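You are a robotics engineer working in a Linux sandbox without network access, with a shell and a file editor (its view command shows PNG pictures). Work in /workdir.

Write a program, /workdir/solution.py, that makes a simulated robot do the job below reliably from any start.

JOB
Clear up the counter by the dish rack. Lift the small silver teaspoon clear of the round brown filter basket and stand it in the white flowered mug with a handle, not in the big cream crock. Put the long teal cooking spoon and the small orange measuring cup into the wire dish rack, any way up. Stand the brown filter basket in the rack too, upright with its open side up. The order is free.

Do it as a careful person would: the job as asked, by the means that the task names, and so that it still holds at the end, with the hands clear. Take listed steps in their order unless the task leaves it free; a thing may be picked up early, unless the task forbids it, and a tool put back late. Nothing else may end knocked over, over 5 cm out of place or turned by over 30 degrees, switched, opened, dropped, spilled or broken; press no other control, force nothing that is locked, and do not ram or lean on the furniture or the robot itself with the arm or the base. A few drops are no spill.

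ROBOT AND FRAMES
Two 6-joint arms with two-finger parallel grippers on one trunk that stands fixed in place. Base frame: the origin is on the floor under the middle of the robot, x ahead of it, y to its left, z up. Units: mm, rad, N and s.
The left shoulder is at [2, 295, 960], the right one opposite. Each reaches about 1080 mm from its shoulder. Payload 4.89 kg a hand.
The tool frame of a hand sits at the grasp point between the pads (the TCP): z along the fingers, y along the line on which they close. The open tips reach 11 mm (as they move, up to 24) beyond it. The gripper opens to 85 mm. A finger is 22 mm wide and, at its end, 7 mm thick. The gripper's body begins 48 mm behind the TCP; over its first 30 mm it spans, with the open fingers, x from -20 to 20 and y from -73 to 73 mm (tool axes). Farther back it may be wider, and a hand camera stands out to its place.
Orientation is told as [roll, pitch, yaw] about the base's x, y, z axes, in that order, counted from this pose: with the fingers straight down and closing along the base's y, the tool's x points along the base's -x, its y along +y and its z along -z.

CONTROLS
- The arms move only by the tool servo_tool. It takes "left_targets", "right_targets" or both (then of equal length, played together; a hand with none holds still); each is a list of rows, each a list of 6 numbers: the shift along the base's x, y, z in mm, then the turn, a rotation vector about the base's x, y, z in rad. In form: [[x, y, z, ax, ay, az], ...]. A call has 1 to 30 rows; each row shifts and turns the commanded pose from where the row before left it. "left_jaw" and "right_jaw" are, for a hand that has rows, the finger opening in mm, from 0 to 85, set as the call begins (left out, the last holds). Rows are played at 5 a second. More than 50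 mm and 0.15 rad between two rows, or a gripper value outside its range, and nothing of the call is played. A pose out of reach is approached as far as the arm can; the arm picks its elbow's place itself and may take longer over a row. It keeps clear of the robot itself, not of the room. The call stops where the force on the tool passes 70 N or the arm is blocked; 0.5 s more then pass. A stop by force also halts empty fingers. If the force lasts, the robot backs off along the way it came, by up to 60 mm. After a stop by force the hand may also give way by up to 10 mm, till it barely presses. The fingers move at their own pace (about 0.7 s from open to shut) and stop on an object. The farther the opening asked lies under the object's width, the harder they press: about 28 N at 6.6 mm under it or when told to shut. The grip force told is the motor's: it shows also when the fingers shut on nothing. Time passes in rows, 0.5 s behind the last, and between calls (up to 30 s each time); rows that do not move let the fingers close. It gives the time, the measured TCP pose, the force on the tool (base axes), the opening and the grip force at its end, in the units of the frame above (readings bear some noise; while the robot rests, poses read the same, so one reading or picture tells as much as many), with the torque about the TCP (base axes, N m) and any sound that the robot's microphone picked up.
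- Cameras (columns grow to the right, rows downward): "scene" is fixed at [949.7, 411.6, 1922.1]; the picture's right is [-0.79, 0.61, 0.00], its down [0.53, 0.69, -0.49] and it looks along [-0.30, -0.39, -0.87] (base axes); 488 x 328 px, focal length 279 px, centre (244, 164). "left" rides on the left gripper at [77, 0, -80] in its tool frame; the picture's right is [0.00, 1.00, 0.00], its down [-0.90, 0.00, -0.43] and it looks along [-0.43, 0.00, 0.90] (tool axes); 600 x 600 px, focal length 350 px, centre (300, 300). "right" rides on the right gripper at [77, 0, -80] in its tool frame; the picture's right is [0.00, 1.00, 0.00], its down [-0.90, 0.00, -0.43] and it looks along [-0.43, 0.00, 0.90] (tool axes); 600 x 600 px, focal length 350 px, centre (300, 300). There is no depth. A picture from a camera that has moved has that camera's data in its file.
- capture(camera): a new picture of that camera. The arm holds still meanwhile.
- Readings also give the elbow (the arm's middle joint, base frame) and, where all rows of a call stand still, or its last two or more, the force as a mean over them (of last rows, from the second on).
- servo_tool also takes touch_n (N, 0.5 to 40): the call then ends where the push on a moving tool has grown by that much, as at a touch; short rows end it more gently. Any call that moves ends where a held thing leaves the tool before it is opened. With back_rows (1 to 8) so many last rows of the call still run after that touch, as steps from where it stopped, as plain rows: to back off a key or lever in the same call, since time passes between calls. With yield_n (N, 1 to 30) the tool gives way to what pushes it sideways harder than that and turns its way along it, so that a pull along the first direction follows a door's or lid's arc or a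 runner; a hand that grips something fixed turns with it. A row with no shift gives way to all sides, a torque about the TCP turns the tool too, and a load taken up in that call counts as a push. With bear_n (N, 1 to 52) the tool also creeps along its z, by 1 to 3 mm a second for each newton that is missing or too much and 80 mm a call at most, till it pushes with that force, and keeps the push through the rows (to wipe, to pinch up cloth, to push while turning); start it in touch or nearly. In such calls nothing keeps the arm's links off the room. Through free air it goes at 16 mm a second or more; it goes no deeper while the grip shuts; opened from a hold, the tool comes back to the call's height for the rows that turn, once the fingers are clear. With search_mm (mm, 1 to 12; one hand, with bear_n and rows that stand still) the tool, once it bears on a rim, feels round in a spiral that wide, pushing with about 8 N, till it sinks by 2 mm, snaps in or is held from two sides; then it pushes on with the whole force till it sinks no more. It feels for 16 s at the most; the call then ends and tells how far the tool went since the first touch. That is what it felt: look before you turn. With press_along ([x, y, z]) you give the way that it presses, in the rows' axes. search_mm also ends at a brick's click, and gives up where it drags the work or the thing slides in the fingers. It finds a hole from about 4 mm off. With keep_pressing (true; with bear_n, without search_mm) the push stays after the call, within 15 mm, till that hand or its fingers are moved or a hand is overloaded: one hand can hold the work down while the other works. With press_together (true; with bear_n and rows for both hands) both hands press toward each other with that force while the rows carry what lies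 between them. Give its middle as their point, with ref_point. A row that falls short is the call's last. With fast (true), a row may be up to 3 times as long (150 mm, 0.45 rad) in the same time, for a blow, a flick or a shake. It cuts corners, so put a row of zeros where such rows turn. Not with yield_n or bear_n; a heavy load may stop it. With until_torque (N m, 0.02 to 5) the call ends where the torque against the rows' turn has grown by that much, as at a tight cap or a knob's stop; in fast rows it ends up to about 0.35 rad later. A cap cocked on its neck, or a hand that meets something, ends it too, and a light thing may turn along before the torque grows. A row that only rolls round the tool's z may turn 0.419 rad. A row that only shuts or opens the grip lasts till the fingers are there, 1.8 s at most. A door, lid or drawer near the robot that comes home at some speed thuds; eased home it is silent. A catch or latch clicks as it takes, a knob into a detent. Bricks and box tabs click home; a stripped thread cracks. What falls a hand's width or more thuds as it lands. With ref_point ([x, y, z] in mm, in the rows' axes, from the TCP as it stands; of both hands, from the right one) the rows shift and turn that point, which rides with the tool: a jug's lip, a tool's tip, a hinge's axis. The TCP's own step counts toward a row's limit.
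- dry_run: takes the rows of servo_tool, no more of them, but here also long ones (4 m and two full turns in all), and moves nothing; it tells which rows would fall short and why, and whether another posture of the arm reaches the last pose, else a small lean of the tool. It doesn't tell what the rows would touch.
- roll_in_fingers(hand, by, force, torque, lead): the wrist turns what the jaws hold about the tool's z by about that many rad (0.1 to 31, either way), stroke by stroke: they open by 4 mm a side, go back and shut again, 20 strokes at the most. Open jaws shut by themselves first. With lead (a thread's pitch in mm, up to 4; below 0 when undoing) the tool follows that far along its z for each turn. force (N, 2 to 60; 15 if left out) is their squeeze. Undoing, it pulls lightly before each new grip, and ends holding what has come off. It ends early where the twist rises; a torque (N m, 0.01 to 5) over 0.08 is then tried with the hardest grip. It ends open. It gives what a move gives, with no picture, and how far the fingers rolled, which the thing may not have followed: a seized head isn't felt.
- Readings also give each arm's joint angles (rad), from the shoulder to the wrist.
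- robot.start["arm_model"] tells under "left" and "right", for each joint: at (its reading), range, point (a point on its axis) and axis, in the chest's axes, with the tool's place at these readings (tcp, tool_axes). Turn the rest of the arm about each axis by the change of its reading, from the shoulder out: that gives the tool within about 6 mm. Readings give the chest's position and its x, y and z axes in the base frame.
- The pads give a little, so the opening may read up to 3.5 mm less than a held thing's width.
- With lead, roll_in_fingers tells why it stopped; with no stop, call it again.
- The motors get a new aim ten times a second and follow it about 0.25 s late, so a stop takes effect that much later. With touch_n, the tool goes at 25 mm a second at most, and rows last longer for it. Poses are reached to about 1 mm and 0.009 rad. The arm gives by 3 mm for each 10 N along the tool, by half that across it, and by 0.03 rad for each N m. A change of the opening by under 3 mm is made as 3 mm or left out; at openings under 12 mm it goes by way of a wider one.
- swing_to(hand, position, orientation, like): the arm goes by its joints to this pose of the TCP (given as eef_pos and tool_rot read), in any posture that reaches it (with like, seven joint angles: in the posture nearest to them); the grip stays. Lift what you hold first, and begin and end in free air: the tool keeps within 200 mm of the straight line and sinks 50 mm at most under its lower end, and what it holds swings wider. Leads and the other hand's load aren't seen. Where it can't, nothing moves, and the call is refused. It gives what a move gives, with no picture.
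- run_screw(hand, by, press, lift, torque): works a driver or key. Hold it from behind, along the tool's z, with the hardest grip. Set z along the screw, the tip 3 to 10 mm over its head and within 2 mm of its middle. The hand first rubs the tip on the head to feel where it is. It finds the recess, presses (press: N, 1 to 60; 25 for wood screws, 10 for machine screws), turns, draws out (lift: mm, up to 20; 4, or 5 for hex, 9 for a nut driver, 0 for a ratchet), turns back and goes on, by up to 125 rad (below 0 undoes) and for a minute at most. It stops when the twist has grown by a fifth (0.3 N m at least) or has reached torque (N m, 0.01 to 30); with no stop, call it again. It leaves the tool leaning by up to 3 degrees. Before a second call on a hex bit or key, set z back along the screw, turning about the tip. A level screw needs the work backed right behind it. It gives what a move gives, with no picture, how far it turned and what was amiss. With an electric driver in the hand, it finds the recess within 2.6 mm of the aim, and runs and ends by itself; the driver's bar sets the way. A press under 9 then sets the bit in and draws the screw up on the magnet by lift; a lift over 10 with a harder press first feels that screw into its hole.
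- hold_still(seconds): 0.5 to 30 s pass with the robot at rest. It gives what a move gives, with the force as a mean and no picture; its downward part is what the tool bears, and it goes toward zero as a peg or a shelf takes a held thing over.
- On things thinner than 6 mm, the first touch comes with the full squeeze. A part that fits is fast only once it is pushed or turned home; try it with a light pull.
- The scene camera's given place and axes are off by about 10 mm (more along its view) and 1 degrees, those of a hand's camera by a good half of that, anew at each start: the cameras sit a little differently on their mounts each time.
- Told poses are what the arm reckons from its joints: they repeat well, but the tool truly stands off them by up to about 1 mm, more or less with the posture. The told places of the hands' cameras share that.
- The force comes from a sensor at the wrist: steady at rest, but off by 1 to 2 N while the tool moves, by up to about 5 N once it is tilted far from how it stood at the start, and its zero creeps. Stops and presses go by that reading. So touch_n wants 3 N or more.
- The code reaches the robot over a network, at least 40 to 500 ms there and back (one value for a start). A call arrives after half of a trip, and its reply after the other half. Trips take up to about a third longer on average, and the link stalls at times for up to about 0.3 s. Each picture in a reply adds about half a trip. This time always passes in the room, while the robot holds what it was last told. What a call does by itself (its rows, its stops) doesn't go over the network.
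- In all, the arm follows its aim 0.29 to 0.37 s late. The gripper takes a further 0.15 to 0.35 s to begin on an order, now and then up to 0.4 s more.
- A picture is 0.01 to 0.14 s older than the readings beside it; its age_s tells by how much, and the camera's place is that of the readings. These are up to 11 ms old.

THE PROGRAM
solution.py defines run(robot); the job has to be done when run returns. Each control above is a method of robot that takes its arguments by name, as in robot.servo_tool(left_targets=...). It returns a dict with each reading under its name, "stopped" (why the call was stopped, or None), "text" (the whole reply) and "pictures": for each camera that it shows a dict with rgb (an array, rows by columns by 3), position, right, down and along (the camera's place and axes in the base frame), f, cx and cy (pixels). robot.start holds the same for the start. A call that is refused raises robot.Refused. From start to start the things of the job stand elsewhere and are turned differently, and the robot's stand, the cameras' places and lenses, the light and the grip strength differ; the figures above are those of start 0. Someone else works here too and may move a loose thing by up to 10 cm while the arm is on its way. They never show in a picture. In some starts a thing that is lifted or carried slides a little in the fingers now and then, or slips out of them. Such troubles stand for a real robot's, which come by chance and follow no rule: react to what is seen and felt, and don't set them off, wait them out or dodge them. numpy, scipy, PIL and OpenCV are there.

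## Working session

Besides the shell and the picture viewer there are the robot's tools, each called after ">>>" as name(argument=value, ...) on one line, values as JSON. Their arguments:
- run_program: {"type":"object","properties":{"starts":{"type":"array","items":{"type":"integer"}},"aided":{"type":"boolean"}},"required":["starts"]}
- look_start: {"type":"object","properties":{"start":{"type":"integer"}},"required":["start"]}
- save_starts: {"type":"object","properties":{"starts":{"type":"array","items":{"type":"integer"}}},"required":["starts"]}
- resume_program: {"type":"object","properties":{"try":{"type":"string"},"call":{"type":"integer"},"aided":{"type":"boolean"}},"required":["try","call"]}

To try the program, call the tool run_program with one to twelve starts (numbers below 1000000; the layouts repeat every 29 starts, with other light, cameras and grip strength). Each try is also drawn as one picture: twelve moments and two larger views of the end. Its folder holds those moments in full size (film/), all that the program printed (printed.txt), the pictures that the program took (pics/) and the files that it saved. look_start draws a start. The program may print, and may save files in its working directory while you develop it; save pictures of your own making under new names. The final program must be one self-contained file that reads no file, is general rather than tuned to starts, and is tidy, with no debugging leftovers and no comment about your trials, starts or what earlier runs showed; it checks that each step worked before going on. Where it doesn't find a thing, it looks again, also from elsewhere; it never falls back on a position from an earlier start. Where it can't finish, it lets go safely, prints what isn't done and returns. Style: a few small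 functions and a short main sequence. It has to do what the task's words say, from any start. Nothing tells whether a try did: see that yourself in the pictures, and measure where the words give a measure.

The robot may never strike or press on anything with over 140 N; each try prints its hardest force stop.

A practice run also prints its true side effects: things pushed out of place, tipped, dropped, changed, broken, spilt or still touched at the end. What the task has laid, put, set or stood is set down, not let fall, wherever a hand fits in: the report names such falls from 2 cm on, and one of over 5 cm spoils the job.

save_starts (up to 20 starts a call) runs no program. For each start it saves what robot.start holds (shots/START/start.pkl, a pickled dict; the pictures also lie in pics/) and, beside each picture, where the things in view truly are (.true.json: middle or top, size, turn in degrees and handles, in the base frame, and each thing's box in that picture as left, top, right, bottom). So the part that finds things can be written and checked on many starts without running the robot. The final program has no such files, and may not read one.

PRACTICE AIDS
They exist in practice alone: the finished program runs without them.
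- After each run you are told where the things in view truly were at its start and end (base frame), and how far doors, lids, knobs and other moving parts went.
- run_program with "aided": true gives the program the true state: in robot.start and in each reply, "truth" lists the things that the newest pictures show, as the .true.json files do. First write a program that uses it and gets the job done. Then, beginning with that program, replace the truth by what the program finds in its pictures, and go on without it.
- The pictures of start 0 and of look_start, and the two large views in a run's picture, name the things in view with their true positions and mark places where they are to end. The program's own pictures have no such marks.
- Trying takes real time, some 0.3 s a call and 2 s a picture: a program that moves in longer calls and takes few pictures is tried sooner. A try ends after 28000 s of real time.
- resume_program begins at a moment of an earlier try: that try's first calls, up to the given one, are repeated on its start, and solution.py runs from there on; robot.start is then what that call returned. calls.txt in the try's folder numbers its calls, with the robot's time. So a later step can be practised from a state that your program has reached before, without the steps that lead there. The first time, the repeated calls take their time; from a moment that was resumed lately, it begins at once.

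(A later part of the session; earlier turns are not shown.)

```bash
cd /workdir && cp dev/main.py solution.py && cp dev/main.py dev/main_v12.py && wc solution.py && awk 'length>120' solution.py | wc -l && python -m pyflakes solution.py; sed -n 1,330p solution.py
```

```text
  934  6330 47653 solution.py
0
"""Clear the counter: teaspoon into the mug; cooking spoon, cup and filter basket into the dish rack.

The hand cameras are calibrated from a few views, and shape models are fitted to their pictures.
Grips and places are chosen for clearance and reach, and things are set down by touch.
Lengths are in mm and angles in degrees; poses are 4 x 4 matrices in the base frame.
"""
import functools
import itertools
from collections import namedtuple

import cv2
import numpy as np
from scipy.optimize import least_squares
from scipy.spatial import cKDTree
from scipy.spatial.transform import Rotation

SPOON, CUP, TEASPOON, BASKET, MUG, RACK = (
    "cooking spoon", "measuring cup", "teaspoon", "filter basket", "mug", "dish rack")
JOB = (CUP, SPOON, TEASPOON, BASKET)
TRIES = 8

COUNTER, RACK_FLOOR, MUG_FLOOR, MUG_RIM = 900.0, 912.0, 909.0, 995.0
FREE_HEIGHT = 1050.0                    # above the rack's rail and all that stands on the counter
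COUNTER_EDGE = -325.0                   # from the middle of the rack
NEAR = 45.0                             # the last stretch to a thing or a place is straight and slow
CAMERA = np.array([77.0, 0.0, -80.0])   # in the tool frame
CLEAR_ROWS = 345                        # the fingers hide the picture below this row
IMPOSSIBLE = 100.0                      # strain of a pose that collides or is out of reach
X, Y, UP = np.eye(3)

# Boxes to keep clear of (lowest and highest corner), from the middle of the rack's foot.
BOXES = np.array([
    [[-204, -148, 0], [-197, 148, 121]], [[-204, -148, 0], [204, -141, 121]],       # rack walls
    [[-204, 141, 0], [204, 148, 121]], [[-204, -148, 0], [204, -124, 24]],
    [[-204, 124, 0], [204, 148, 24]], [[98, -125, 0], [260, 125, 230]],             # pan
    [[-295, -182, 0], [-287, 182, 16]], [[-295, -182, 0], [235, -174, 16]],         # drain tray's rim
    [[-67, -1200, 251], [400, -236, 900]], [[-100, -1200, 400], [0, -236, 500]],    # cupboard, knobs
    [[-45, -236, 410], [400, -160, 700]], [[15, -650, 0], [400, -260, 50]],         # shelf, baking tray
    [[-325, -1200, 0], [400, -668, 155]],                                           # crock's corner
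], float)

# Where the cameras survey the rack and the counter from, and what they aim at, in the same frame.
SURVEY = {"left": ([[-300, 140, 350], [-260, 30, 350], [-350, -100, 350]], [-135, -10, 20]),
          "right": ([[-350, -290, 350], [-290, -450, 390], [-330, -600, 350]], [-175, -430, 30])}
MUG_EYES = np.array([[-140, 100, 135], [-170, 0, 135], [-140, -100, 135]])  # from the middle of its rim

rng = np.random.default_rng(0)


class Trouble(Exception):
    """A step did not work."""


# ---------------------------------------------------------------- geometry

def unit(v):
    return v / np.maximum(np.linalg.norm(v, axis=-1, keepdims=True), 1e-9)


def shift(offset):
    offset = np.asarray(offset, float)
    pose = np.tile(np.eye(4), offset.shape[:-1] + (1, 1))
    pose[..., :3, 3] = offset
    return pose


def turn(axis, degrees):
    vector = np.radians(degrees)[..., None] * axis
    pose = shift(0 * vector)
    pose[..., :3, :3] = Rotation.from_rotvec(vector.reshape(-1, 3)).as_matrix().reshape(pose[..., :3, :3].shape)
    return pose


def carry(pose, points):
    return points @ np.swapaxes(pose[..., :3, :3], -1, -2) + pose[..., None, :3, 3]


def thing_pose(state):
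    """Pose of a thing from its x, y, z, heading, tilt and spin about its own axis."""
    return shift(state[..., :3]) @ turn(UP, state[..., 3]) @ turn(Y, state[..., 4]) @ turn(UP, state[..., 5])


def tool_pose(state):
    """Pose of a tool from its x, y, z, lean about x and y, and yaw; all zero points straight down."""
    return shift(state[..., :3]) @ turn(state[..., 3:] * [1, 1, 0], 1.0) @ turn(UP, state[..., 5]) @ turn(Y, 180.0)


def tool_state(pose):
    axis = unit(np.cross(-UP, pose[..., :3, 2]))
    lean = np.degrees(np.arccos(np.clip(-pose[..., 2, 2], -1, 1)))
    level = turn(axis, -lean) @ pose
    yaw = np.degrees(np.arctan2(-level[..., 0, 1], level[..., 1, 1]))
    return np.concatenate([pose[..., :3, 3], axis[..., :2] * lean[..., None], yaw[..., None]], -1)


def path(poses, step):
    """Tool poses along straight legs; the wrist never turns the way round that meets its stop."""
    states = tool_state(np.array(poses))
    legs = [np.linspace(a, b, 2 + int(max(np.linalg.norm((b - a)[:3]) / step, np.linalg.norm((b - a)[3:]) / 7)))[1:]
            for a, b in zip(states, states[1:])]
    return tool_pose(np.vstack([states[:1], *legs]))


def aim(eye, target):
    """Tool pose that has the camera at eye and the target in the clear part of its picture."""
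    way = unit(target - eye)
    lean = turn(unit(np.cross(-UP, way)), np.degrees(np.arccos(-way[2])))
    return shift(eye) @ lean @ turn(Y, 189.0) @ shift(-CAMERA)


def climb(score, states, steps, spread, finest, brood=40):
    """Improve states side by side by ever smaller random steps; gives the better ones, the best first."""
    while spread > finest:
        shape = (len(states), brood, len(steps))
        tries = states[:, None] + spread * steps * rng.normal(size=shape) * rng.random(shape) ** 2
        tries[:, 0] = states
        scores = score(tries.reshape(-1, len(steps))).reshape(shape[:2])
        keep = np.argsort(-scores.max(axis=1))[:max(6, int(0.9 * len(states)))]
        states, spread = tries[keep, scores.argmax(axis=1)[keep]], 0.88 * spread
    return states


def in_parts(score, states):
    """Scores of many states, reckoned a part at a time to save memory."""
    return np.concatenate([score(part) for part in np.array_split(states, 1 + len(states) // 2000)])


def best_few(score, states, count):
    return states[np.argsort(-in_parts(score, states))[:count]]


# ---------------------------------------------------------------- models (z is a thing's axis)

def dashes(corners, step):
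    """Middles and directions of short pieces of a polyline."""
    far = np.r_[0, np.cumsum(np.linalg.norm(np.diff(corners, axis=0), axis=1))]
    at = np.linspace(0, far[-1], 2 + int(far[-1] / step))
    dots = np.stack([np.interp(at, far, c) for c in np.transpose(corners)], 1)
    return np.stack([(dots[1:] + dots[:-1]) / 2, unit(np.diff(dots, axis=0))], 1)


def arc(radius, z, step, start=-180, end=180):
    angle = np.radians(np.linspace(start, end, 60))
    return dashes(np.c_[radius * np.cos(angle), radius * np.sin(angle), np.full(60, z)], step)


def shell(top, foot, height):
    """Points on the wall of a round, open thing."""
    parts = np.linspace(0, 1, int(height / 4))
    return np.vstack([arc(foot + (top - foot) * part - 1, (part - 0.5) * height, 4) for part in parts])[:, 0]


def vessel(top, foot, height):
    """Outlines of a round, open thing as seen from +x, from above and from below; and its skin."""
    z, step = height / 2, top / 6
    sides = [dashes([[top / 9, side * top, z], [foot / 9, side * foot, -z]], step) for side in (-0.99, 0.99)]
    above = [*sides, arc(top, z, step), arc(top - 3, z, 2 * step), arc(foot, -z, step, -80, 80)]
    below = [*sides, arc(top, z, step, -100, 100), arc(foot, -z, step)]
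    floor = [arc(radius, -z, 4)[:, 0] for radius in np.arange(2, foot - 2, 4)]
    return [np.vstack(above), np.vstack(below)], np.vstack([*floor, shell(top, foot, height)])


def spoon(length, bowl, breadth, neck, end, rise):
    """Outline and skin of a spoon; read backwards, the outline is its own mirror image."""
    top, throat, angle = length / 2, bowl - length / 2, np.linspace(0, np.pi, 30)
    dish = np.c_[0 * angle + rise, breadth / 2 * np.sin(angle), throat - bowl / 2 * (1 - np.cos(angle))]
    half = np.vstack([dashes([[0, 0, top], [0, end, top], [0, neck, throat]], length / 40), dashes(dish, length / 30)])
    half = np.repeat(half, 1 + 2 * (np.abs(half[:, 0, 2]) > 0.93 * top), axis=0)  # the ends tell it from a long bar
    outline = np.vstack([half, half[::-1] * [1, -1, 1]])
    return [outline], np.vstack([outline[:, 0] * [1, part, 1] for part in (0.9, 0.4)])


def mug():
    handle = np.array([[38, 0, 32], [66, 0, 32], [74, 0, 15], [72, 0, -10], [58, 0, -26], [38, 0, -28]])
    sides = np.vstack([dashes(handle + 6 * side * Y, 7) for side in (-1, 1)])
    outline = np.vstack([arc(39.5, 47.5, 8), arc(36.5, 47.5, 10), arc(36, -47.5, 12), sides])
    return [outline], np.vstack([shell(39.5, 36, 95), sides[:, 0]])


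def rack():
    side = np.array([[200, 145, 0], [-175, 145, 0], [-193, 138, 0], [-200, 120, 0]])
    rail = np.vstack([side, side[::-1] * [1, -1, 1]])
    wires = [dashes([[x, -110, 12], [x, 110, 12]], 45) for x in range(-168, 60, 30)]
    tray = dashes([[-100, 184, 15], [-289, 184, 15], [-289, -184, 15], [-100, -184, 15]], 25)
    outline = np.vstack([dashes(rail + 118 * UP, 14), dashes(rail + 68 * UP, 20), *wires, tray])
    return [outline], outline[:, 0]


# colour: ranges of hue and saturation; rests: tilts at which it lies still;
# steps: how freely a fit changes each part of its state; seen: the match from which it counts as found
Model = namedtuple("Model", "outlines skin colour rests steps seen")
MODELS = {
    SPOON: Model(*spoon(236, 87, 64, 6, 6, 4), (160, 205, 0.35, 1), [90], [1, 1, 1, 0.6, 0.6, 2], 0.4),
    CUP: Model(*vessel(26.5, 23, 35), (-10, 25, 0.58, 1), [0, 85, 180], [1, 1, 1, 6, 3, 0], 0.4),
    TEASPOON: Model(*spoon(135, 43, 28, 3.2, 7, 5), None, [90], [0.5, 0.5, 0.4, 0.5, 0.3, 0.8], 0.22),
    BASKET: Model(*vessel(48, 41, 65), (22, 50, 0.55, 1), [0, 85, 180], [1, 1, 1, 4, 2, 0], 0.38),
    MUG: Model(*mug(), (-60, 300, 0, 0.22), [0], [1, 1, 0, 4, 0, 0], 0.45),
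    RACK: Model(*rack(), None, [0], [1, 1, 0, 0.3, 0, 0], 0.25),
}

# The pads meet the thing at place, depth beyond the TCP. They close across its axis or, twisted, along it.
# jaw: the opening to come with; widths: between which a good hold reads
Grip = namedtuple("Grip", "place twist depth jaw widths")
GRIPS = {
    SPOON: [Grip([0, 0, -15], 0, 11, 21, (8, 17))],
    CUP: [Grip([0, 0, 0], 0, 13, 76, (40, 58))],
    TEASPOON: [Grip([0, 0, 63], 0, 12, 26, (9, 17)), Grip([0, 0, 42], 0, 12, 26, (9, 17)),
               Grip([0, 0, -46], 0, 12, 42, (24, 32))],
    BASKET: [Grip([0, 45, 27], 0, 0, 30, (1, 14)), Grip([0, 30, 0], -90, 8, 85, (56, 70))],
}
SPOTS = {SPOON: [-50, 80], CUP: [-30, -10], BASKET: [-120, -60]}  # in the rack, leaving room for each other

# A thing may be set down in any state within leeway of middle (whose z is the floor), best near spot.
# It is carried there above the given height. A move aside, to be gripped better from there, is not final.
Goal = namedtuple("Goal", "middle leeway spot height final", defaults=(None, FREE_HEIGHT, False))
Move = namedtuple("Move", "hand name grip goal")


# ---------------------------------------------------------------- seeing

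class View:
    """A hand camera's picture, corrected for the error of the camera's mount."""

    def __init__(self, picture, mount):
        axes = Rotation.from_matrix(np.c_[picture["right"], picture["down"], picture["along"]])
        self.eye = picture["position"] + axes.apply(mount[:3])
        self.axes = (axes * Rotation.from_rotvec(mount[3:], degrees=True)).as_matrix()
        self.focal, self.centre = picture["f"], complex(picture["cx"] - 0.5, picture["cy"] - 0.5)
        self.rgb = picture["rgb"][:CLEAR_ROWS]
        self.hidden = 0  # outlines below this height don't count

    def pixels(self, points):
        """Where points show, as column + 1j * row."""
        p = (points - np.float32(self.eye)) @ np.float32(self.axes)
        return self.centre + self.focal * (p[..., 0] + 1j * p[..., 1]) / np.maximum(p[..., 2], 1)

    def rays(self, pixels):
        p = (pixels - self.centre) / self.focal
        return unit(np.c_[p.real, p.imag, np.ones(len(p))] @ self.axes.T)

    @functools.lru_cache(maxsize=30)
    def layer(self, colour, blur):
        """The blurred map of a colour (None: of edges); the last channel is 1 inside the picture."""
        image = cv2.GaussianBlur(np.float32(self.rgb) / 255, (0, 0), 0.8)
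        maps = np.dstack([colour_map(image, colour) if colour else edge_map(image), np.ones(image.shape[:2])])
        return cv2.GaussianBlur(np.float32(maps), (0, 0), blur)

    def sample(self, colour, blur, pixels):
        return cv2.remap(self.layer(colour, blur), np.float32(pixels.real), np.float32(pixels.imag), cv2.INTER_LINEAR)


def edge_map(image):
    """Strength and doubled direction of the edges."""
    slope = cv2.Sobel(image, -1, 1, 0, scale=1 / 8) + 1j * cv2.Sobel(image, -1, 0, 1, scale=1 / 8)
    square = (slope ** 2).mean(axis=2)
    square /= np.abs(square) + 0.02 ** 2
    return np.dstack([square.real, square.imag])


def colour_map(image, colour):
    hue, saturation, value = cv2.split(cv2.cvtColor(image, cv2.COLOR_RGB2HSV))
    inside = ((hue - colour[0]) % 360 <= colour[1] - colour[0]) & (saturation >= colour[2]) & (saturation <= colour[3])
    return np.where(value < 0.15, 0.3, inside)


def some(points, count):
    return np.float32(points[np.linspace(0, len(points) - 1, count).round().astype(int)])


def outline_from(eye, name, poses, count):
    """Points of the thing's outline as it shows to an eye, and points a little further along it."""
    outline, *below = (some(outline, count) for outline in MODELS[name].outlines)
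    if below:
        x, y, z = np.einsum("ni,nij->jn", eye - poses[:, :3, 3], poses[:, :3, :3])
        poses = poses @ np.float32(turn(UP, np.degrees(np.arctan2(y, x))))
        outline = np.where(z[:, None, None, None] > 0, outline, below[0])
    return carry(poses, outline[..., 0, :]), carry(poses, outline.sum(axis=-2))


def match(name, poses, views, blur=1.0, count=120):
    """How well the pictures show the thing's outline and colour at each pose, from 0 to 1."""
    model, poses = MODELS[name], np.float32(poses)
    body = carry(poses, some(model.skin, count))
    edges = colours = 0
    for view in views:
        points, ahead = outline_from(view.eye, name, poses, count)
        at = view.pixels(points)
        way = np.exp(2j * np.angle(view.pixels(ahead) - at))
        edge = view.sample(None, blur, at) * (points[..., 2:] > view.hidden)
        along, weight = -edge[..., 0] * way.real - edge[..., 1] * way.imag, 1
        if name == TEASPOON:  # it is thin and has no colour: both sides must show, and near, square views count most
            sight, along = poses[:, :3, 3] - view.eye, np.minimum(along, along[:, ::-1])
            weight = 650 * np.abs(np.sum(sight * poses[:, :3, 0], -1)) / np.sum(sight ** 2, -1)
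        edges += weight * np.stack([along, edge[..., 2]]).mean(axis=2)
        if model.colour:
            colours += view.sample(model.colour, blur, view.pixels(body)).mean(axis=1).T
    parts = [edges, colours] if model.colour else [edges]
    return np.prod([np.maximum(total, 0) / np.maximum(seen, min(2, 0.5 * len(views)))
                    for total, seen in parts], axis=0) ** (1 / len(parts))


def fit(name, states, views, former=()):
    """The state in the range of those given that the views show best and former views don't, and its match."""
    def score(blur, count):
        def gain(tries):
            poses = thing_pose(np.clip(tries, low, high))
            return match(name, poses, views, blur, count) - (match(name, poses, former, blur, count) if former else 0)
        return gain
    steps, coarse = np.array(MODELS[name].steps), 1.5 if name == TEASPOON else 3.0
    margin = steps * [10, 10, 10, 10, 10, 0]
    low, high = states.min(axis=0) - margin, states.max(axis=0) + margin
    states = best_few(score(coarse, 120), best_few(score(coarse + 1, 28), states, 1000), 60)
    states = climb(score(coarse, 40), states, steps, 8 * coarse, 3)
    state = np.clip(climb(score(1.0, 120), np.clip(states, low, high), steps, 8, 0.5)[0], low, high)
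    return state, score(1.0, 120)(state[None])[0]


def lowest(name, states):
    """How far the thing reaches below its middle."""
    return -(thing_pose(states)[..., 2, :3] @ MODELS[name].skin[::7].T).min(axis=-1)


def scatter(name, places, floors):
    """States of the thing at these places, turned at random, resting on one of the floors."""
    count, tilts = len(places), [*MODELS[name].rests] * 12 + [*range(0, 180, 15)] * (name not in (MUG, TEASPOON))
    states = np.c_[places, rng.choice(floors, count), rng.uniform(-180, 180, count),
                   rng.choice(tilts, count), np.full(count, 180)]
    states[:, 2] += lowest(name, states)
    return states
python3.13: No module named pyflakes
```

```bash
cd /workdir && sed -n 330,640p solution.py
```

```text
def lying(middle, low, high, floor, slope, count):
    """States of the teaspoon on either face, level or at a slope, between low and high from the middle."""
    tilts = rng.choice([-90, 90], count) + slope * rng.integers(-1, 2, count)
    states = np.c_[middle[:2] + rng.uniform(low, high, (count, 2)), np.full(count, floor),
                   rng.uniform(-180, 180, count), tilts, np.full(count, 180)]
    states[:, 2] += lowest(TEASPOON, states)
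    return states


def leaning(middle, radius, rim, floor, spread, roll, count):
    """States of the teaspoon with its shaft on a vessel's rim and either end on a floor, so far from the middle."""
    ring = unit(rng.normal(size=(2, count, 2)))
    end = np.c_[middle[:2] + np.sqrt(rng.uniform(*np.square(spread), (count, 1))) * ring[0], np.full(count, floor)]
    way = np.c_[middle[:2] + radius * ring[1], np.full(count, rim)] - end
    x, y, z = unit(way).T * rng.choice([-1, 1], count)
    states = np.c_[end + 67.5 * unit(way), np.degrees([np.arctan2(y, x), np.arccos(z)]).T,
                   rng.choice([0, 180], count) + rng.normal(0, roll, count)]
    return states[np.linalg.norm(way, axis=1) < 125]


def find(name, scene, views):
    """The state of the mug or of a coloured thing, or None if the pictures don't show it."""
    low, high, floors = (([-310, -700], [40, -200], [COUNTER]) if name == MUG else
                         ([-320, -680], [100, 180], [COUNTER, RACK_FLOOR, RACK_FLOOR + 50]))
    state, _ = fit(name, scatter(name, scene[RACK][:2] + rng.uniform(low, high, (20000, 2)), floors), views)
    turned = scatter(name, state[:2] + rng.normal(0, 3, (2000, 2)), [state[2] - lowest(name, state)])
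    state, score = fit(name, np.vstack([state, turned]), views)  # a round thing's place is found before its turn
    return state if score > MODELS[name].seen else None


def feature_pairs(pictures):
    """Pixels of the same features in every two pictures."""
    sift = cv2.SIFT_create(contrastThreshold=0.02, enable_precise_upscale=True)
    free = np.zeros(pictures[0]["rgb"].shape[:2], np.uint8)
    free[:CLEAR_ROWS] = free[:520, 215:390] = 1  # the room also shows between the open fingers
    features = [sift.detectAndCompute(p["rgb"], free) for p in pictures]
    pairs = []
    for (i, (keys, looks)), (j, (other_keys, other_looks)) in itertools.combinations(enumerate(features), 2):
        if min(len(keys), len(other_keys)) > 10:
            same = [a for a, b in cv2.BFMatcher().knnMatch(looks, other_looks, k=2) if a.distance < 0.7 * b.distance]
            pairs.append((i, j, np.array([complex(*keys[m.queryIdx].pt) for m in same]),
                          np.array([complex(*other_keys[m.trainIdx].pt) for m in same])))
    return [pair for pair in pairs if len(pair[2]) > 10]


def fit_mount(pictures):
    """The shift and turn of a camera that make its rays to common features meet, and how many meet."""
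    def misses(mount):
        views, out = [View(p, mount) for p in pictures], [mount * usual ** -1 / 10]
        for i, j, first, second in pairs:
            line, a, b = unit(views[j].eye - views[i].eye), views[i].rays(first), views[j].rays(second)
            across = np.linalg.norm(np.c_[np.cross(line, a), np.cross(line, b)], axis=1)
            out.append(views[i].focal * (np.cross(a, b) @ line) / across)
        return np.concatenate(out)
    pairs, usual, mount = feature_pairs(pictures), np.repeat([6, 0.5], 3), np.zeros(6)
    for pixels in (4, 1, 0.4):
        mount = least_squares(misses, mount, loss="cauchy", f_scale=pixels, x_scale=usual).x
    return mount, np.sum(np.abs(misses(mount)) < 0.5)


# ---------------------------------------------------------------- planning

def hand_balls(jaw):
    """Balls that cover a hand, in the tool frame: x, y, z, radius and how close each may come to things."""
    half, tip = jaw / 2, 24.4 - 13.4 * (jaw / 85) ** 2.5
    links = [(half + 17, tip - 47), (0.3 * jaw + 36, -46 - 0.18 * jaw), (0.11 * jaw + 54, -68 - 0.22 * jaw)]
    pads = [(x, side * (half + r), tip - back, r, 3) for side in (-1, 1) for x in (-7.5, 0, 7.5)
            for back, r in ((3.5, 3.5), (13, 3.5), (26, 4))]
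    fingers = [(x, side * y, z, 11, 2.5) for side in (-1, 1) for x in (-9, 9) for y, z in links]
    body = [(0, 22, -75, 22, 1), (0, -22, -75, 22, 1), (84, 0, -100, 22, 1), (-40, 0, -102, 26, 1)]
    return np.array(pads + fingers + body + [(0, 0, -back, 42, 1) for back in range(125, 300, 34)])


def arm_posture(hand, poses):
    """Points along the wrist and forearm, and how much reach, roll or bend of the wrist is left, for tool poses."""
    wrist = poses[..., :3, 3] - 242 * poses[..., :3, 2]
    x, y = np.moveaxis((wrist - hand.base)[..., :2], -1, 0)
    heading = np.arctan2(y, x) + hand.sign * np.arcsin(134 / np.maximum(np.hypot(x, y), 134))
    ahead = np.stack([np.cos(heading), np.sin(heading), 0 * x], -1)
    across = np.cross(UP, ahead)
    link = unit(np.cross(across, poses[..., :3, 2]))
    knuckle = wrist + 100 * link
    far, high = np.sum((knuckle - hand.base) * ahead, -1), (knuckle - hand.base)[..., 2]
    span = np.hypot(far, high)
    rise = np.arctan2(high, far) + np.arccos(np.clip((425 ** 2 + span ** 2 - 392 ** 2) / (850 * span), -1, 1))
    elbow = hand.base + 425 * (np.cos(rise)[..., None] * ahead + np.sin(rise)[..., None] * UP)
    end = knuckle + 127 * hand.sign * across
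    points = [(wrist + knuckle) / 2, knuckle + 20 * link, (knuckle + end) / 2]
    points += [end + part * (elbow - end) for part in np.linspace(0, 0.75, 6)]
    roll = np.degrees(np.arccos(np.clip(np.sum(link * poses[..., :3, 0], -1), -1, 1)))
    bend = np.degrees(np.arccos(np.abs(np.sum(across * poses[..., :3, 2], -1)).clip(0, 1)))
    return np.stack(points, -2), np.min([1.5 * (814 - span), 168 - roll, bend - 20], axis=0)


class Room:
    """What a hand has to keep clear of: the fixed boxes and the things of a scene."""

    def __init__(self, scene, without=None, height=FREE_HEIGHT):
        self.height = height
        skins = [carry(thing_pose(scene[name]), MODELS[name].skin) for name in scene if name not in (RACK, without)]
        self.things = cKDTree(np.vstack([np.zeros((1, 3)), *skins]))
        self.to_rack = np.linalg.inv(thing_pose(scene[RACK]))

    def distance(self, points):
        flat = points.reshape(-1, 3)
        x, y, z = np.float32(carry(self.to_rack, flat).T)
        least = self.things.query(flat, distance_upper_bound=65)[0] ** 2
        for low, high in np.float32(BOXES):
            least = np.minimum(least, sum((c - np.clip(c, a, b)) ** 2 for c, a, b in zip((x, y, z), low, high)))
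        return np.sqrt(least).reshape(points.shape[:-1])

    def strain(self, hand, poses, jaw, load=None):
        """0 where all is clear, in easy reach and the load (points in the tool frame) is well over the counter."""
        balls, (arm, spare) = hand_balls(jaw), arm_posture(hand, poses)
        centres = carry(poses, balls[:, :3])
        above = centres[..., 2] - COUNTER + 18 * (balls[:, 3] < 5)  # the pads may go down till they touch
        gaps = [((np.minimum(self.distance(centres), above) - balls[:, 3]) * balls[:, 4]).min(axis=-1),
                self.distance(arm).min(axis=-1) - 45, arm[..., 2].min(axis=-1) - COUNTER - 75, spare]
        if load is not None:  # it may start or end in touch with something, so it never rules a pose out
            inward = carry(self.to_rack @ poses, load)[..., 0].mean(axis=-1) - COUNTER_EDGE
            gaps += [0.8 * self.distance(carry(poses, load)).min(axis=-1) + 0.1, np.maximum(0.2 * inward, 0.1)]
        return IMPOSSIBLE * (np.clip(1 - np.array(gaps) / 16, 0, None) ** 2).max(axis=0)


def load_of(name, grasps):
    """Points of a held thing in the tool frame; a grasp is the tool's pose in the thing's frame."""
    return carry(np.linalg.inv(grasps), some(MODELS[name].skin, 70))


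def grasps_of(grip, choices):
    """Grasps from their spin about the thing's axis, pitch about the closing line and the camera's side."""
    spin, pitch, side = choices.T
    return (turn(UP, spin) @ shift(grip.place) @ turn(X, float(grip.twist)) @ turn(Y, 180 + pitch)
            @ turn(UP, 180.0 * (side > 0)) @ shift(-grip.depth * UP))


def goals(name, scene):
    """Where the thing may go next, the best first."""
    pose, rack = thing_pose(scene[name]), scene[RACK][:2]
    tilt = min(MODELS[name].rests, key=lambda rest: abs(np.cos(np.radians(rest)) - pose[2, 2]))
    spin, (x, y), aside = 180 * (pose[2, 0] > 0), pose[:2, 3] - rack, [*rack + [-200, -330], COUNTER]
    if name == TEASPOON:
        for lean in (14, 166):  # bowl down, or handle down if only the bowl can be gripped
            yield Goal([*scene[MUG][:2], MUG_FLOOR, 0, lean, 0], [15, 15, 0, 180, 12, 180], final=True)
        yield Goal([*aside, 135, tilt, spin], [50, 80, 0, 45, 0, 0])
        return
    if name == SPOON and x < -205 and abs(y) < 170:
        # The rack's wall allows only a shallow grip here: first draw the handle out over the tray's rim.
        heading = 90 * np.sign(pose[1, 2])
        yield Goal([*rack + [-245, -220], COUNTER + 36, heading, tilt, spin], [3, 3, 0, 3, 0, 0], height=0)
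    yield Goal([*rack + [-45, 0], RACK_FLOOR, 0, 0 if name == BASKET else tilt, spin],
               [125, 100, 0, 180, 22 * (name == SPOON), 0], rack + SPOTS[name], final=True)
    if name == BASKET and tilt:
        yield Goal([*aside, 0, 0, 0], [50, 80, 0, 180, 0, 0])
        yield Goal([*aside, 180, tilt, 0], [50, 80, 0, 45, 0, 180])  # facing the robot, it can't roll off the counter


def goal_range(goal):
    return np.subtract(goal.middle, goal.leeway), np.add(goal.middle, goal.leeway)


def goal_poses(name, states):
    return shift(lowest(name, states)[:, None] * UP) @ thing_pose(states)


def stance_cost(hand, room, poses, jaw, load=None):
    """Strain of standing at the poses and of rising from them, and a little for leaning and turning."""
    state = tool_state(poses)
    rising = sum(room.strain(hand, shift(step) @ poses, jaw) for step in ([0, 0, NEAR + 10], [-15, 0, 110]))
    return (room.strain(hand, poses, jaw, load) + 0.3 * rising
            + 0.15 * np.hypot(state[:, 3], state[:, 4]) + 0.4 * np.maximum(state[:, 4], 0) + (state[:, 5] / 60) ** 4)


def hold_cost(move, pose, tools, choices):
    """How unsure the hold is: a lean keeps the pads high on a rod; a flat handle rolls unless met squarely."""
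    if move.name == TEASPOON:
        # On the counter only one edge stands high enough: face up the bowl's, face down that along the handle.
        raised = GRIPS[TEASPOON][2 if pose[2, 0] > 0 else 1]
        flush = (pose @ shift(move.grip.place))[2, 3] < COUNTER + 9 and move.grip is not raised
        return 0.15 * (90 - np.abs(choices[:, 0] % 180 - 90)) ** 2 + 150 * flush
    lean = np.degrees(np.arccos(np.clip(-tools[:, 2, 2], -1, 1)))
    return (lean + 0.7 * np.abs(np.abs(choices[:, 1]) - 90)) * (move.name == SPOON)


def place_cost(move, room, grasps, states):
    poses, load = goal_poses(move.name, states) @ grasps, load_of(move.name, grasps)
    cost = stance_cost(move.hand, room, poses, move.grip.jaw, load)
    if move.goal.spot is not None:
        cost += np.abs(carry(poses, load)[..., :2] - move.goal.spot).max(axis=1) @ [0.4, 0.6]
        cost += 2.5 * np.abs(states[:, 4] - move.goal.middle[4])
    return cost


def cheapest(cost, low, high, seeds=None):
    """The choice between low and high that costs least, and that cost."""
    def score(choices):
        return -cost(np.clip(choices, low, high))
    seeds = best_few(score, rng.uniform(low, high, (3000, len(low))) if seeds is None else seeds, 40)
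    best = np.clip(climb(score, seeds, (high - low) / 100, 30, 0.7, brood=24)[0], low, high)
    return best, cost(best[None])[0]


def plan_grasp(move, scene):
    """The grasp with which the thing can best be both taken and set down, and its cost."""
    def pick_cost(choices):
        tools = pose @ grasps_of(grip, choices)
        coming = sum(full.strain(hand, tools @ shift(-back * UP), grip.jaw) for back in (0, 25))
        return stance_cost(hand, rest, tools, grip.jaw) + 0.6 * coming + hold_cost(move, pose, tools, choices)

    def cost(choices):
        return pick_cost(choices[:, :3]) + place_cost(move, rest, grasps_of(grip, choices[:, :3]), choices[:, 3:])
    hand, name, grip, goal = move
    pose, full, rest = thing_pose(scene[name]), Room(scene), Room(scene, name, goal.height)
    low, high = (np.r_[360 * side, 150 * side, side, end] for side, end in zip((-1, 1), goal_range(goal)))
    seeds = rng.uniform(low, high, (6000, 9))
    seeds[:, :3] = rng.choice(best_few(lambda choices: -pick_cost(choices), seeds[:, :3], 400), len(seeds))
    if goal.spot is not None:
        seeds[::2, 3:5] = goal.spot + rng.normal(0, 15, (len(seeds) // 2, 2))
    best, total = cheapest(cost, low, high, seeds)
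    grasp = grasps_of(grip, best[None, :3])[0]
    start, end = pose @ grasp, goal_poses(name, best[None, 3:])[0] @ grasp
    try:
        way_out(hand, full, start, grip.jaw)
        for tool in start, end:
            way_out(hand, rest, tool, grip.jaw, load_of(name, grasp))
    except Trouble:
        total = np.inf
    return grasp, total


def plan_move(hands, name, scene):
    """The move to the first goal that isn't too hard, by the nearer hand if that is easy; and its grasp."""
    on_left, plans = scene[name][1] > scene[RACK][1] - (300 if name == SPOON else 170), []
    for goal in goals(name, scene):
        for grip, hand in itertools.product(GRIPS[name], hands if on_left else hands[::-1]):
            move = Move(hand, name, grip, goal)
            plans.append((move, *plan_grasp(move, scene)))
            if plans[-1][2] < (70 if goal.spot is None else 115):
                break
        move, grasp, cost = min(plans, key=lambda plan: plan[2])
        if cost < 140:
            break
    if cost > 2 * IMPOSSIBLE:
        raise Trouble("no hand can get at it")
    return move, grasp


def plan_place(move, room, grasp):
    """The tool pose at which the held thing rests at its goal."""
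    best, cost = cheapest(lambda states: place_cost(move, room, grasp, states), *goal_range(move.goal))
    if cost > 2 * IMPOSSIBLE:
        raise Trouble("there is no room to set it down")
    return goal_poses(move.name, best[None])[0] @ grasp


def easiest(hand, room, routes, jaw, load, limit=IMPOSSIBLE):
    """The route with the least strain; its first pose, where the hand may be in touch, doesn't count."""
    strains = [room.strain(hand, path(route, 12)[1:], jaw, load) for route in routes]
    best = np.argmin([strain.max() + 0.05 * np.sum(strain + 3) for strain in strains])
    if strains[best].max() > limit:
        raise Trouble("there is no free way")
    return routes[best]


def way_out(hand, room, pose, jaw, load=None, limit=IMPOSSIBLE):
    """Poses from a tight place into free air: straight up (if empty, or back along the tool), then aslant."""
    if load is None:
        bottom = carry(pose, hand_balls(jaw)[:, :3])[:, 2].min()
    else:  # it may swing down in the fingers
        bottom = pose[2, 3] - np.linalg.norm(load, axis=1).max() + 10
    rise, outward = max(room.height - bottom, NEAR), unit(np.cross(pose[:3, 3] - hand.base, UP))
    legs = [min(straight, rise) * UP for straight in (NEAR, 75, 105, 150)] + [-NEAR * pose[:3, 2]] * (load is None)
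    tops = [tool_pose(tool_state(pose) + [-back, 0, rise, *lean * outward[:2], 0])
            for back, lean in ((0, 0), (20, 0), (55, 0), (110, 0), (0, 18), (40, 25))]
    routes = [[pose, shift(NEAR * unit(leg)) @ pose, shift(leg) @ pose, top] for leg in legs for top in tops]
    return easiest(hand, room, routes, jaw, load, limit)


# ---------------------------------------------------------------- acting

class Hand:
    def __init__(self, robot, side):
        self.robot, self.side, self.sign = robot, side, 1 if side == "left" else -1
        self.reading = robot.start
        self.base = np.add(robot.start["chest position"], [60, 420 * self.sign, 0])
        self.park = tool_pose(np.array([480, 310 * self.sign, 1230, 0, -10, 0.0]))
        self.mount = np.zeros(6)
        self.load = None  # points of the held thing in the tool frame
        self.trail = []   # poses passed since it was taken

    @property
    def pose(self):
        pose = shift(self.reading[f"{self.side}_eef_pos"])
        pose[:3, :3] = Rotation.from_euler("xyz", self.reading[f"{self.side}_tool_rot"]).as_matrix()
        return pose @ turn(Y, 180.0)

    @property
    def width(self):
        return self.reading[f"{self.side}_width"]

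    def look(self):
        return self.robot.capture(camera=self.side)["pictures"][self.side]

    def grip(self, jaw):
        self.reading = self.robot.servo_tool(**{f"{self.side}_targets": [[0] * 6], f"{self.side}_jaw": jaw})

    def move(self, *goals, step=35, **options):
        """Go through the poses, or as far as a touch if touch_n is given; gives the mm left to the last."""
        poses = path([self.pose, *goals], step)
```

```bash
cd /workdir && sed -n 640,934p solution.py
```

```text
        poses = path([self.pose, *goals], step)
        turns = Rotation.from_matrix(poses[:, :3, :3])
        rows = np.c_[np.diff(poses[:, :3, 3], axis=0), (turns[1:] * turns[:-1].inv()).as_rotvec()]
        for first in range(0, len(rows), 30):
            self.reading = self.robot.servo_tool(**{f"{self.side}_targets": rows[first:first + 30].tolist()}, **options)
            stop = self.reading["stopped"]
            if self.load is not None and ("left the tool" in (stop or "") or self.width < 0.5):
                self.load = None
                raise Trouble("it slipped out of the fingers")
            if stop:
                break
        self.trail += list(poses[:np.linalg.norm(poses - self.pose, axis=(1, 2)).argmin()])
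        if stop and "touch_n" not in options:
            raise Trouble(stop)
        return np.linalg.norm((self.pose - goals[-1])[:3, 3])

    def travel(self, room, goal):
        """Go to a pose in free air, by a detour if need be; gives the mm left to it."""
        detours = [shift([-back, 0, up]) for back in (0, 60, 140) for up in (0, 50)]
        routes = [[self.pose, detour @ self.pose, detour @ goal, goal] for detour in detours]
        return self.move(*easiest(self, room, routes, self.width, self.load)[1:])

    def enter(self, room, route):
        """Go in by a way out, up to its last stretch; gives whether the way was free."""
        return self.travel(room, route[-1]) < 10 and self.move(route[2], route[1], step=8, touch_n=7) < 6

    def feel(self, goal, beyond=0):
        """Go straight to a pose or so far beyond it, but stop at a touch; gives the mm left to the pose."""
        way = unit((goal - self.pose)[:3, 3])
        return self.move(shift(beyond * way) @ goal, step=2, touch_n=4) - beyond

    def let_go(self, jaw):
        self.load = None
        self.grip(jaw)

    def withdraw(self, room):
        """Leave whatever is near and go back in front of the robot."""
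        if carry(self.pose, hand_balls(self.width)[:, :3])[:, 2].min() < FREE_HEIGHT - 10:
            self.move(*way_out(self, room, self.pose, self.width, limit=np.inf)[1:], step=20)
        if np.linalg.norm(self.pose - self.park) > 10:
            self.travel(room, self.park)

    def calibrate(self):
        """Find how the camera sits on its mount; gives the views taken for that."""
        pictures = [self.robot.start["pictures"][self.side]]
        stands = np.array([[540, 0, 1250, 0, 18, 0], [540, -70, 1210, 22, -4, 60], [540, 70, 1210, -22, -4, -60],
                           [500, 60, 1290, -6, -17, 0], [590, -60, 1220, 5, -22, 0], [620, 0, 1180, 0, -8, 0]], float)
        for extra in range(3):
            for stand in stands + rng.uniform(-10, 10, stands.shape) * extra:
                self.move(tool_pose(stand + [0, 250 * self.sign, 0, 0, 0, 0]), step=45)
                pictures.append(self.look())
            self.mount, agreeing = fit_mount(pictures)
            if agreeing > 300:
                self.move(self.park)
                return [View(picture, self.mount) for picture in pictures]
        raise Trouble(f"the {self.side} camera could not be calibrated")

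    def watch(self, room, eyes, target):
        """Views of the target from the given places."""
        views = []
        for eye in eyes:
            self.travel(room, aim(eye, target))
            views.append(View(self.look(), self.mount))
        return views


def find_rack(hand):
    for _ in range(3):
        views = hand.calibrate()
        count = 20000
        states = np.c_[rng.uniform([800, -50], [1100, 320], (count, 2)), np.full(count, COUNTER),
                       rng.normal(0, 4, count), np.zeros((count, 2))]
        state, score = fit(RACK, states, views)
        if score > MODELS[RACK].seen:
            return state
    raise Trouble("the dish rack was not found")


def look_into_mug(hand, scene):
    """Views from near by; from afar the teaspoon hardly shows in the mug."""
    rim = np.r_[scene[MUG][:2], MUG_RIM]
    eyes = rim + MUG_EYES + rng.uniform(-10, 10, MUG_EYES.shape)
    eyes[:, 0] = np.minimum(eyes[:, 0], scene[RACK][0] - 240)  # in front of the cupboard
    views = hand.watch(Room(scene), eyes, rim)
    hand.withdraw(Room(scene))
    for view in views:
        view.hidden = MUG_RIM - 40
    return views


def haunts(scene, anywhere):
    """States in which the teaspoon may have landed: on the bare counter, or also at the tray and the basket."""
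    yield lying(scene[RACK], [-300, -660], [0, -230], COUNTER, 0, 250000)
    if anywhere:
        yield lying(scene[RACK], [-300, -250], [0, -140], COUNTER, 11, 150000)
    if anywhere and BASKET in scene:
        basket, rim = scene[BASKET], scene[BASKET][2] + 32.5
        yield lying(basket, -40, 40, rim, 0, 60000)
        yield leaning(basket, 43, rim, rim - 60, (0, 39), 20, 40000)
        yield leaning(basket, 47, rim + 2, COUNTER + 3, (50, 160), 20, 200000)


def find_teaspoon(hand, scene, views, former, placed):
    """The teaspoon's state or None. It is sought across the basket, in the mug, and where new edges show."""
    seen, finds = MODELS[TEASPOON].seen, []
    if BASKET in scene and not placed:
        places = scene[BASKET][:2] + rng.uniform(-16, 16, (15000, 2))
        finds.append(fit(TEASPOON, scatter(TEASPOON, places, [scene[BASKET][2] + 32.5]), views))
        if finds[0][1] > 1.3 * seen:
            return finds[0][0]
    if MUG in scene and former:
        standing = leaning(scene[MUG], 31, MUG_RIM, MUG_FLOOR, (0, 35), 90, 100000)
        state, score = fit(TEASPOON, standing, look_into_mug(hand, scene))
        if score > seen:
            return state
    finds += [fit(TEASPOON, states, views, former) for states in haunts(scene, former and not placed)]
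    return max([(None, 0.72 * seen), *finds], key=lambda found: found[1])[0]


def survey(hands, before, placed, former):
    """The states of the things. A missing thing is sought from elsewhere too, unless it was seen at its place.

    The first views that show the teaspoon are kept in former.
    """
    settled = {name: before[name] for name in placed if in_place(name, before)}
    scene, views = {RACK: before[RACK]}, []
    for stray in (0, 35):
        for hand in hands:
            eyes, target = (np.add(points, scene[RACK][:3]) for points in SURVEY[hand.side])
            views += hand.watch(Room(scene), eyes + stray * rng.uniform([-2, -1, -1], [0, 1, 0], eyes.shape), target)
            hand.withdraw(Room(scene))
        scene[RACK], _ = fit(RACK, scene[RACK] + rng.normal(0, 15, (3000, 6)) * [1, 1, 0, 0.1, 0, 0], views)
        for name in (MUG, BASKET, CUP, SPOON, TEASPOON):
            if name not in scene:
                state = (find_teaspoon(hands[1], scene, views, former, name in placed) if name == TEASPOON else
                         find(name, scene, views))
                if state is not None:
                    scene[name] = state
        if len({**settled, **scene}) == len(MODELS):
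            break
    if TEASPOON in scene and not former:
        former += views
    return {**settled, **scene}


def look_closely(hand, name, state):
    """Check that the thing is still there, if the camera sees its place; gives its offset along the closing line."""
    close, pose = View(hand.look(), hand.mount), thing_pose(state[None])
    close.hidden = (state[2] - 10) * (name == TEASPOON)  # its lower half may be inside a vessel
    if close.sample(None, 1.0, close.pixels(carry(pose, MODELS[name].skin)))[..., -1].mean() < 0.33:
        return np.zeros(3)
    if fit(name, state[None], [close])[1] < MODELS[name].seen:
        raise Trouble("it is no longer where it was")
    aside = np.linspace(-8, 8, 33)
    offsets = aside[:, None] * hand.pose[:3, 1]
    return offsets[np.argmax(match(name, shift(offsets) @ pose, [close], blur=2.0) * (1 - np.abs(aside) / 50))]


def pick_up(move, scene, grasp):
    """Take the thing and lift it into free air; gives the grasp that the hand really has."""
    hand, name, grip, goal = move
    route = way_out(hand, Room(scene), thing_pose(scene[name]) @ grasp, grip.jaw)
    lift = way_out(hand, Room(scene, name, goal.height), route[0], grip.widths[1], load_of(name, grasp))
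    hand.grip(grip.jaw)
    if not hand.enter(Room(scene), route):
        raise Trouble("something is in the way")
    nudge = shift(look_closely(hand, name, scene[name]) + UP)
    short = hand.feel(nudge @ route[0])
    if short < 18:
        hand.move(shift(-min(short, 2) * UP) @ hand.pose)  # bear lightly on what the thing lies on
        hand.grip(0)
    if not grip.widths[0] < hand.width < grip.widths[1]:
        hand.let_go(grip.jaw)
        hand.move(*route[1:], step=20)
        raise Trouble("the fingers did not get hold of it")
    grasp = np.linalg.inv(nudge @ thing_pose(scene[name])) @ hand.pose
    hand.load, hand.trail = load_of(name, grasp), [hand.pose]
    hand.move(*lift[1:], step=15)
    return grasp


def check_hold(move, other, scene, grasp):
    """With the other hand's camera, see how a spoon now sits in the fingers, and where its mug stands."""
    name, goal, tool, pinch = move.name, move.goal, move.hand.pose, shift(move.grip.depth * UP)
    target = np.r_[(tool[:2, 3] + goal.middle[:2]) / 2, FREE_HEIGHT]
    eyes = target + np.array([[-290, 260, 150], [-210, 400, 200]]) * [1, other.sign, 1]
    views = other.watch(Room(scene, without=name), eyes, target)
    if name == TEASPOON:
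        mug = find(MUG, scene, views)
        if mug is None:
            raise Trouble("the mug is no longer where it was")
        if np.linalg.norm((mug - scene[MUG])[:2]) > 8:
            scene[MUG], goal.middle[:2] = mug, mug[:2]
    swings = rng.normal(0, rng.choice([12, 60], 30000))
    grasps = grasp @ pinch @ shift(rng.normal(0, [3, 0, 3], (len(swings), 3))) @ turn(Y, swings) @ np.linalg.inv(pinch)
    scores = in_parts(lambda part: match(name, tool @ np.linalg.inv(part), views), grasps) * (1 - np.abs(swings) / 300)
    return grasps[scores.argmax()] if scores.max() > 0.7 * MODELS[name].seen else grasp


def set_down(move, room, grasp):
    """Lower the held thing until it rests at its goal and let go, unless it meets something too early."""
    hand, jaw, place = move.hand, move.grip.jaw, plan_place(move, room, grasp)
    route = way_out(hand, room, place, jaw, hand.load)
    rests = hand.enter(room, route) and hand.feel(place, beyond=40) < 25
    if rests:
        hand.let_go(jaw)
    hand.move(*[pose for pose in route[1:-1] if pose[2, 3] > hand.pose[2, 3]], route[-1], step=20)
    return rests


def put_back(hand, jaw):
    """Carry the held thing back the way it came, and let go where it rests."""
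    hand.move(*hand.trail[:0:-1], shift(10 * UP) @ hand.trail[0], step=6, touch_n=12)
    hand.feel(shift((COUNTER - hand.pose[2, 3]) * UP) @ hand.pose)
    hand.let_go(jaw)


def put_away(hands, name, scene):
    """Move one thing, or put it back if that fails on the way; gives whether it is now at its place."""
    move, grasp = plan_move(hands, name, scene)
    hand, room = move.hand, Room(scene, name, move.goal.height)
    try:
        grasp = pick_up(move, scene, grasp)
        for _ in range(3):
            if name in (SPOON, TEASPOON) and move.goal.final:
                hand.travel(room, way_out(hand, room, plan_place(move, room, grasp), move.grip.jaw, hand.load)[-1])
                grasp = check_hold(move, hands[hand is hands[0]], scene, grasp)
                hand.load, room = load_of(name, grasp), Room(scene, name)
            if set_down(move, room, grasp):
                return move.goal.final
        raise Trouble("something is in the way")
    finally:
        if hand.load is not None:
            put_back(hand, move.grip.jaw)


def hindrance(name, scene):
    """Why the thing can't be put away now, if it can't."""
    missing = [needed for needed in (name, MUG)[:1 + (name == TEASPOON)] if needed not in scene]
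    if missing:
        return f"the {missing[0]} was not found"
    if name == BASKET and TEASPOON in scene:
        offset = (scene[TEASPOON] - scene[BASKET])[:3]
        if np.hypot(*offset[:2]) < 50 and offset[2] > -20:
            return "the teaspoon is still on it"
    return None


def in_place(name, scene):
    if name not in scene or (name == TEASPOON and MUG not in scene):
        return False
    pose = thing_pose(scene[name])
    points = carry(pose, MODELS[name].skin)
    if name == TEASPOON:
        tip = points[points[:, 2].argmin()]
        return np.linalg.norm((tip - scene[MUG][:3])[:2]) < 40 and tip[2] < MUG_FLOOR + 25 and abs(pose[2, 2]) > 0.6
    x, y, z = carry(np.linalg.inv(thing_pose(scene[RACK])), points).T
    inside = np.abs(x).max() < 205 and np.abs(y).max() < 150 and z.min() < 30 and z.mean() < 70
    return inside and (name != BASKET or pose[2, 2] > 0.96)


def attempt(hands, name, scene, placed):
    """Try once to move the thing, note in placed whether it was set down at its place, and bring the hands back."""
    placed.discard(name)
    try:
        if put_away(hands, name, scene):
            placed.add(name)
    except Trouble as trouble:
        print(f"{name}: {trouble}")
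    for hand in hands:
        hand.withdraw(Room(scene, without=name))


def run(robot):
    hands = [Hand(robot, "left"), Hand(robot, "right")]
    todo, placed, tries, former = list(JOB), set(), dict.fromkeys(JOB, 0), []
    try:
        scene = {RACK: find_rack(hands[0])}
        hands[1].calibrate()
        while True:
            scene = survey(hands, scene, placed, former)
            todo = [name for name in JOB if name not in placed or not in_place(name, scene)]
            choices = [name for name in todo if tries[name] < TRIES]
            if not choices:
                break
            name = min(choices, key=lambda name: (bool(hindrance(name, scene)), tries[name] // 4))
            if reason := hindrance(name, scene):
                tries[name] += 4
                print(f"{name}: {reason}")
            else:
                tries[name] += 1
                attempt(hands, name, scene, placed)
    except (Trouble, robot.Refused) as trouble:
        print(f"stopped: {trouble}")
    print("not done: " + ", ".join(todo) if todo else "done")
```

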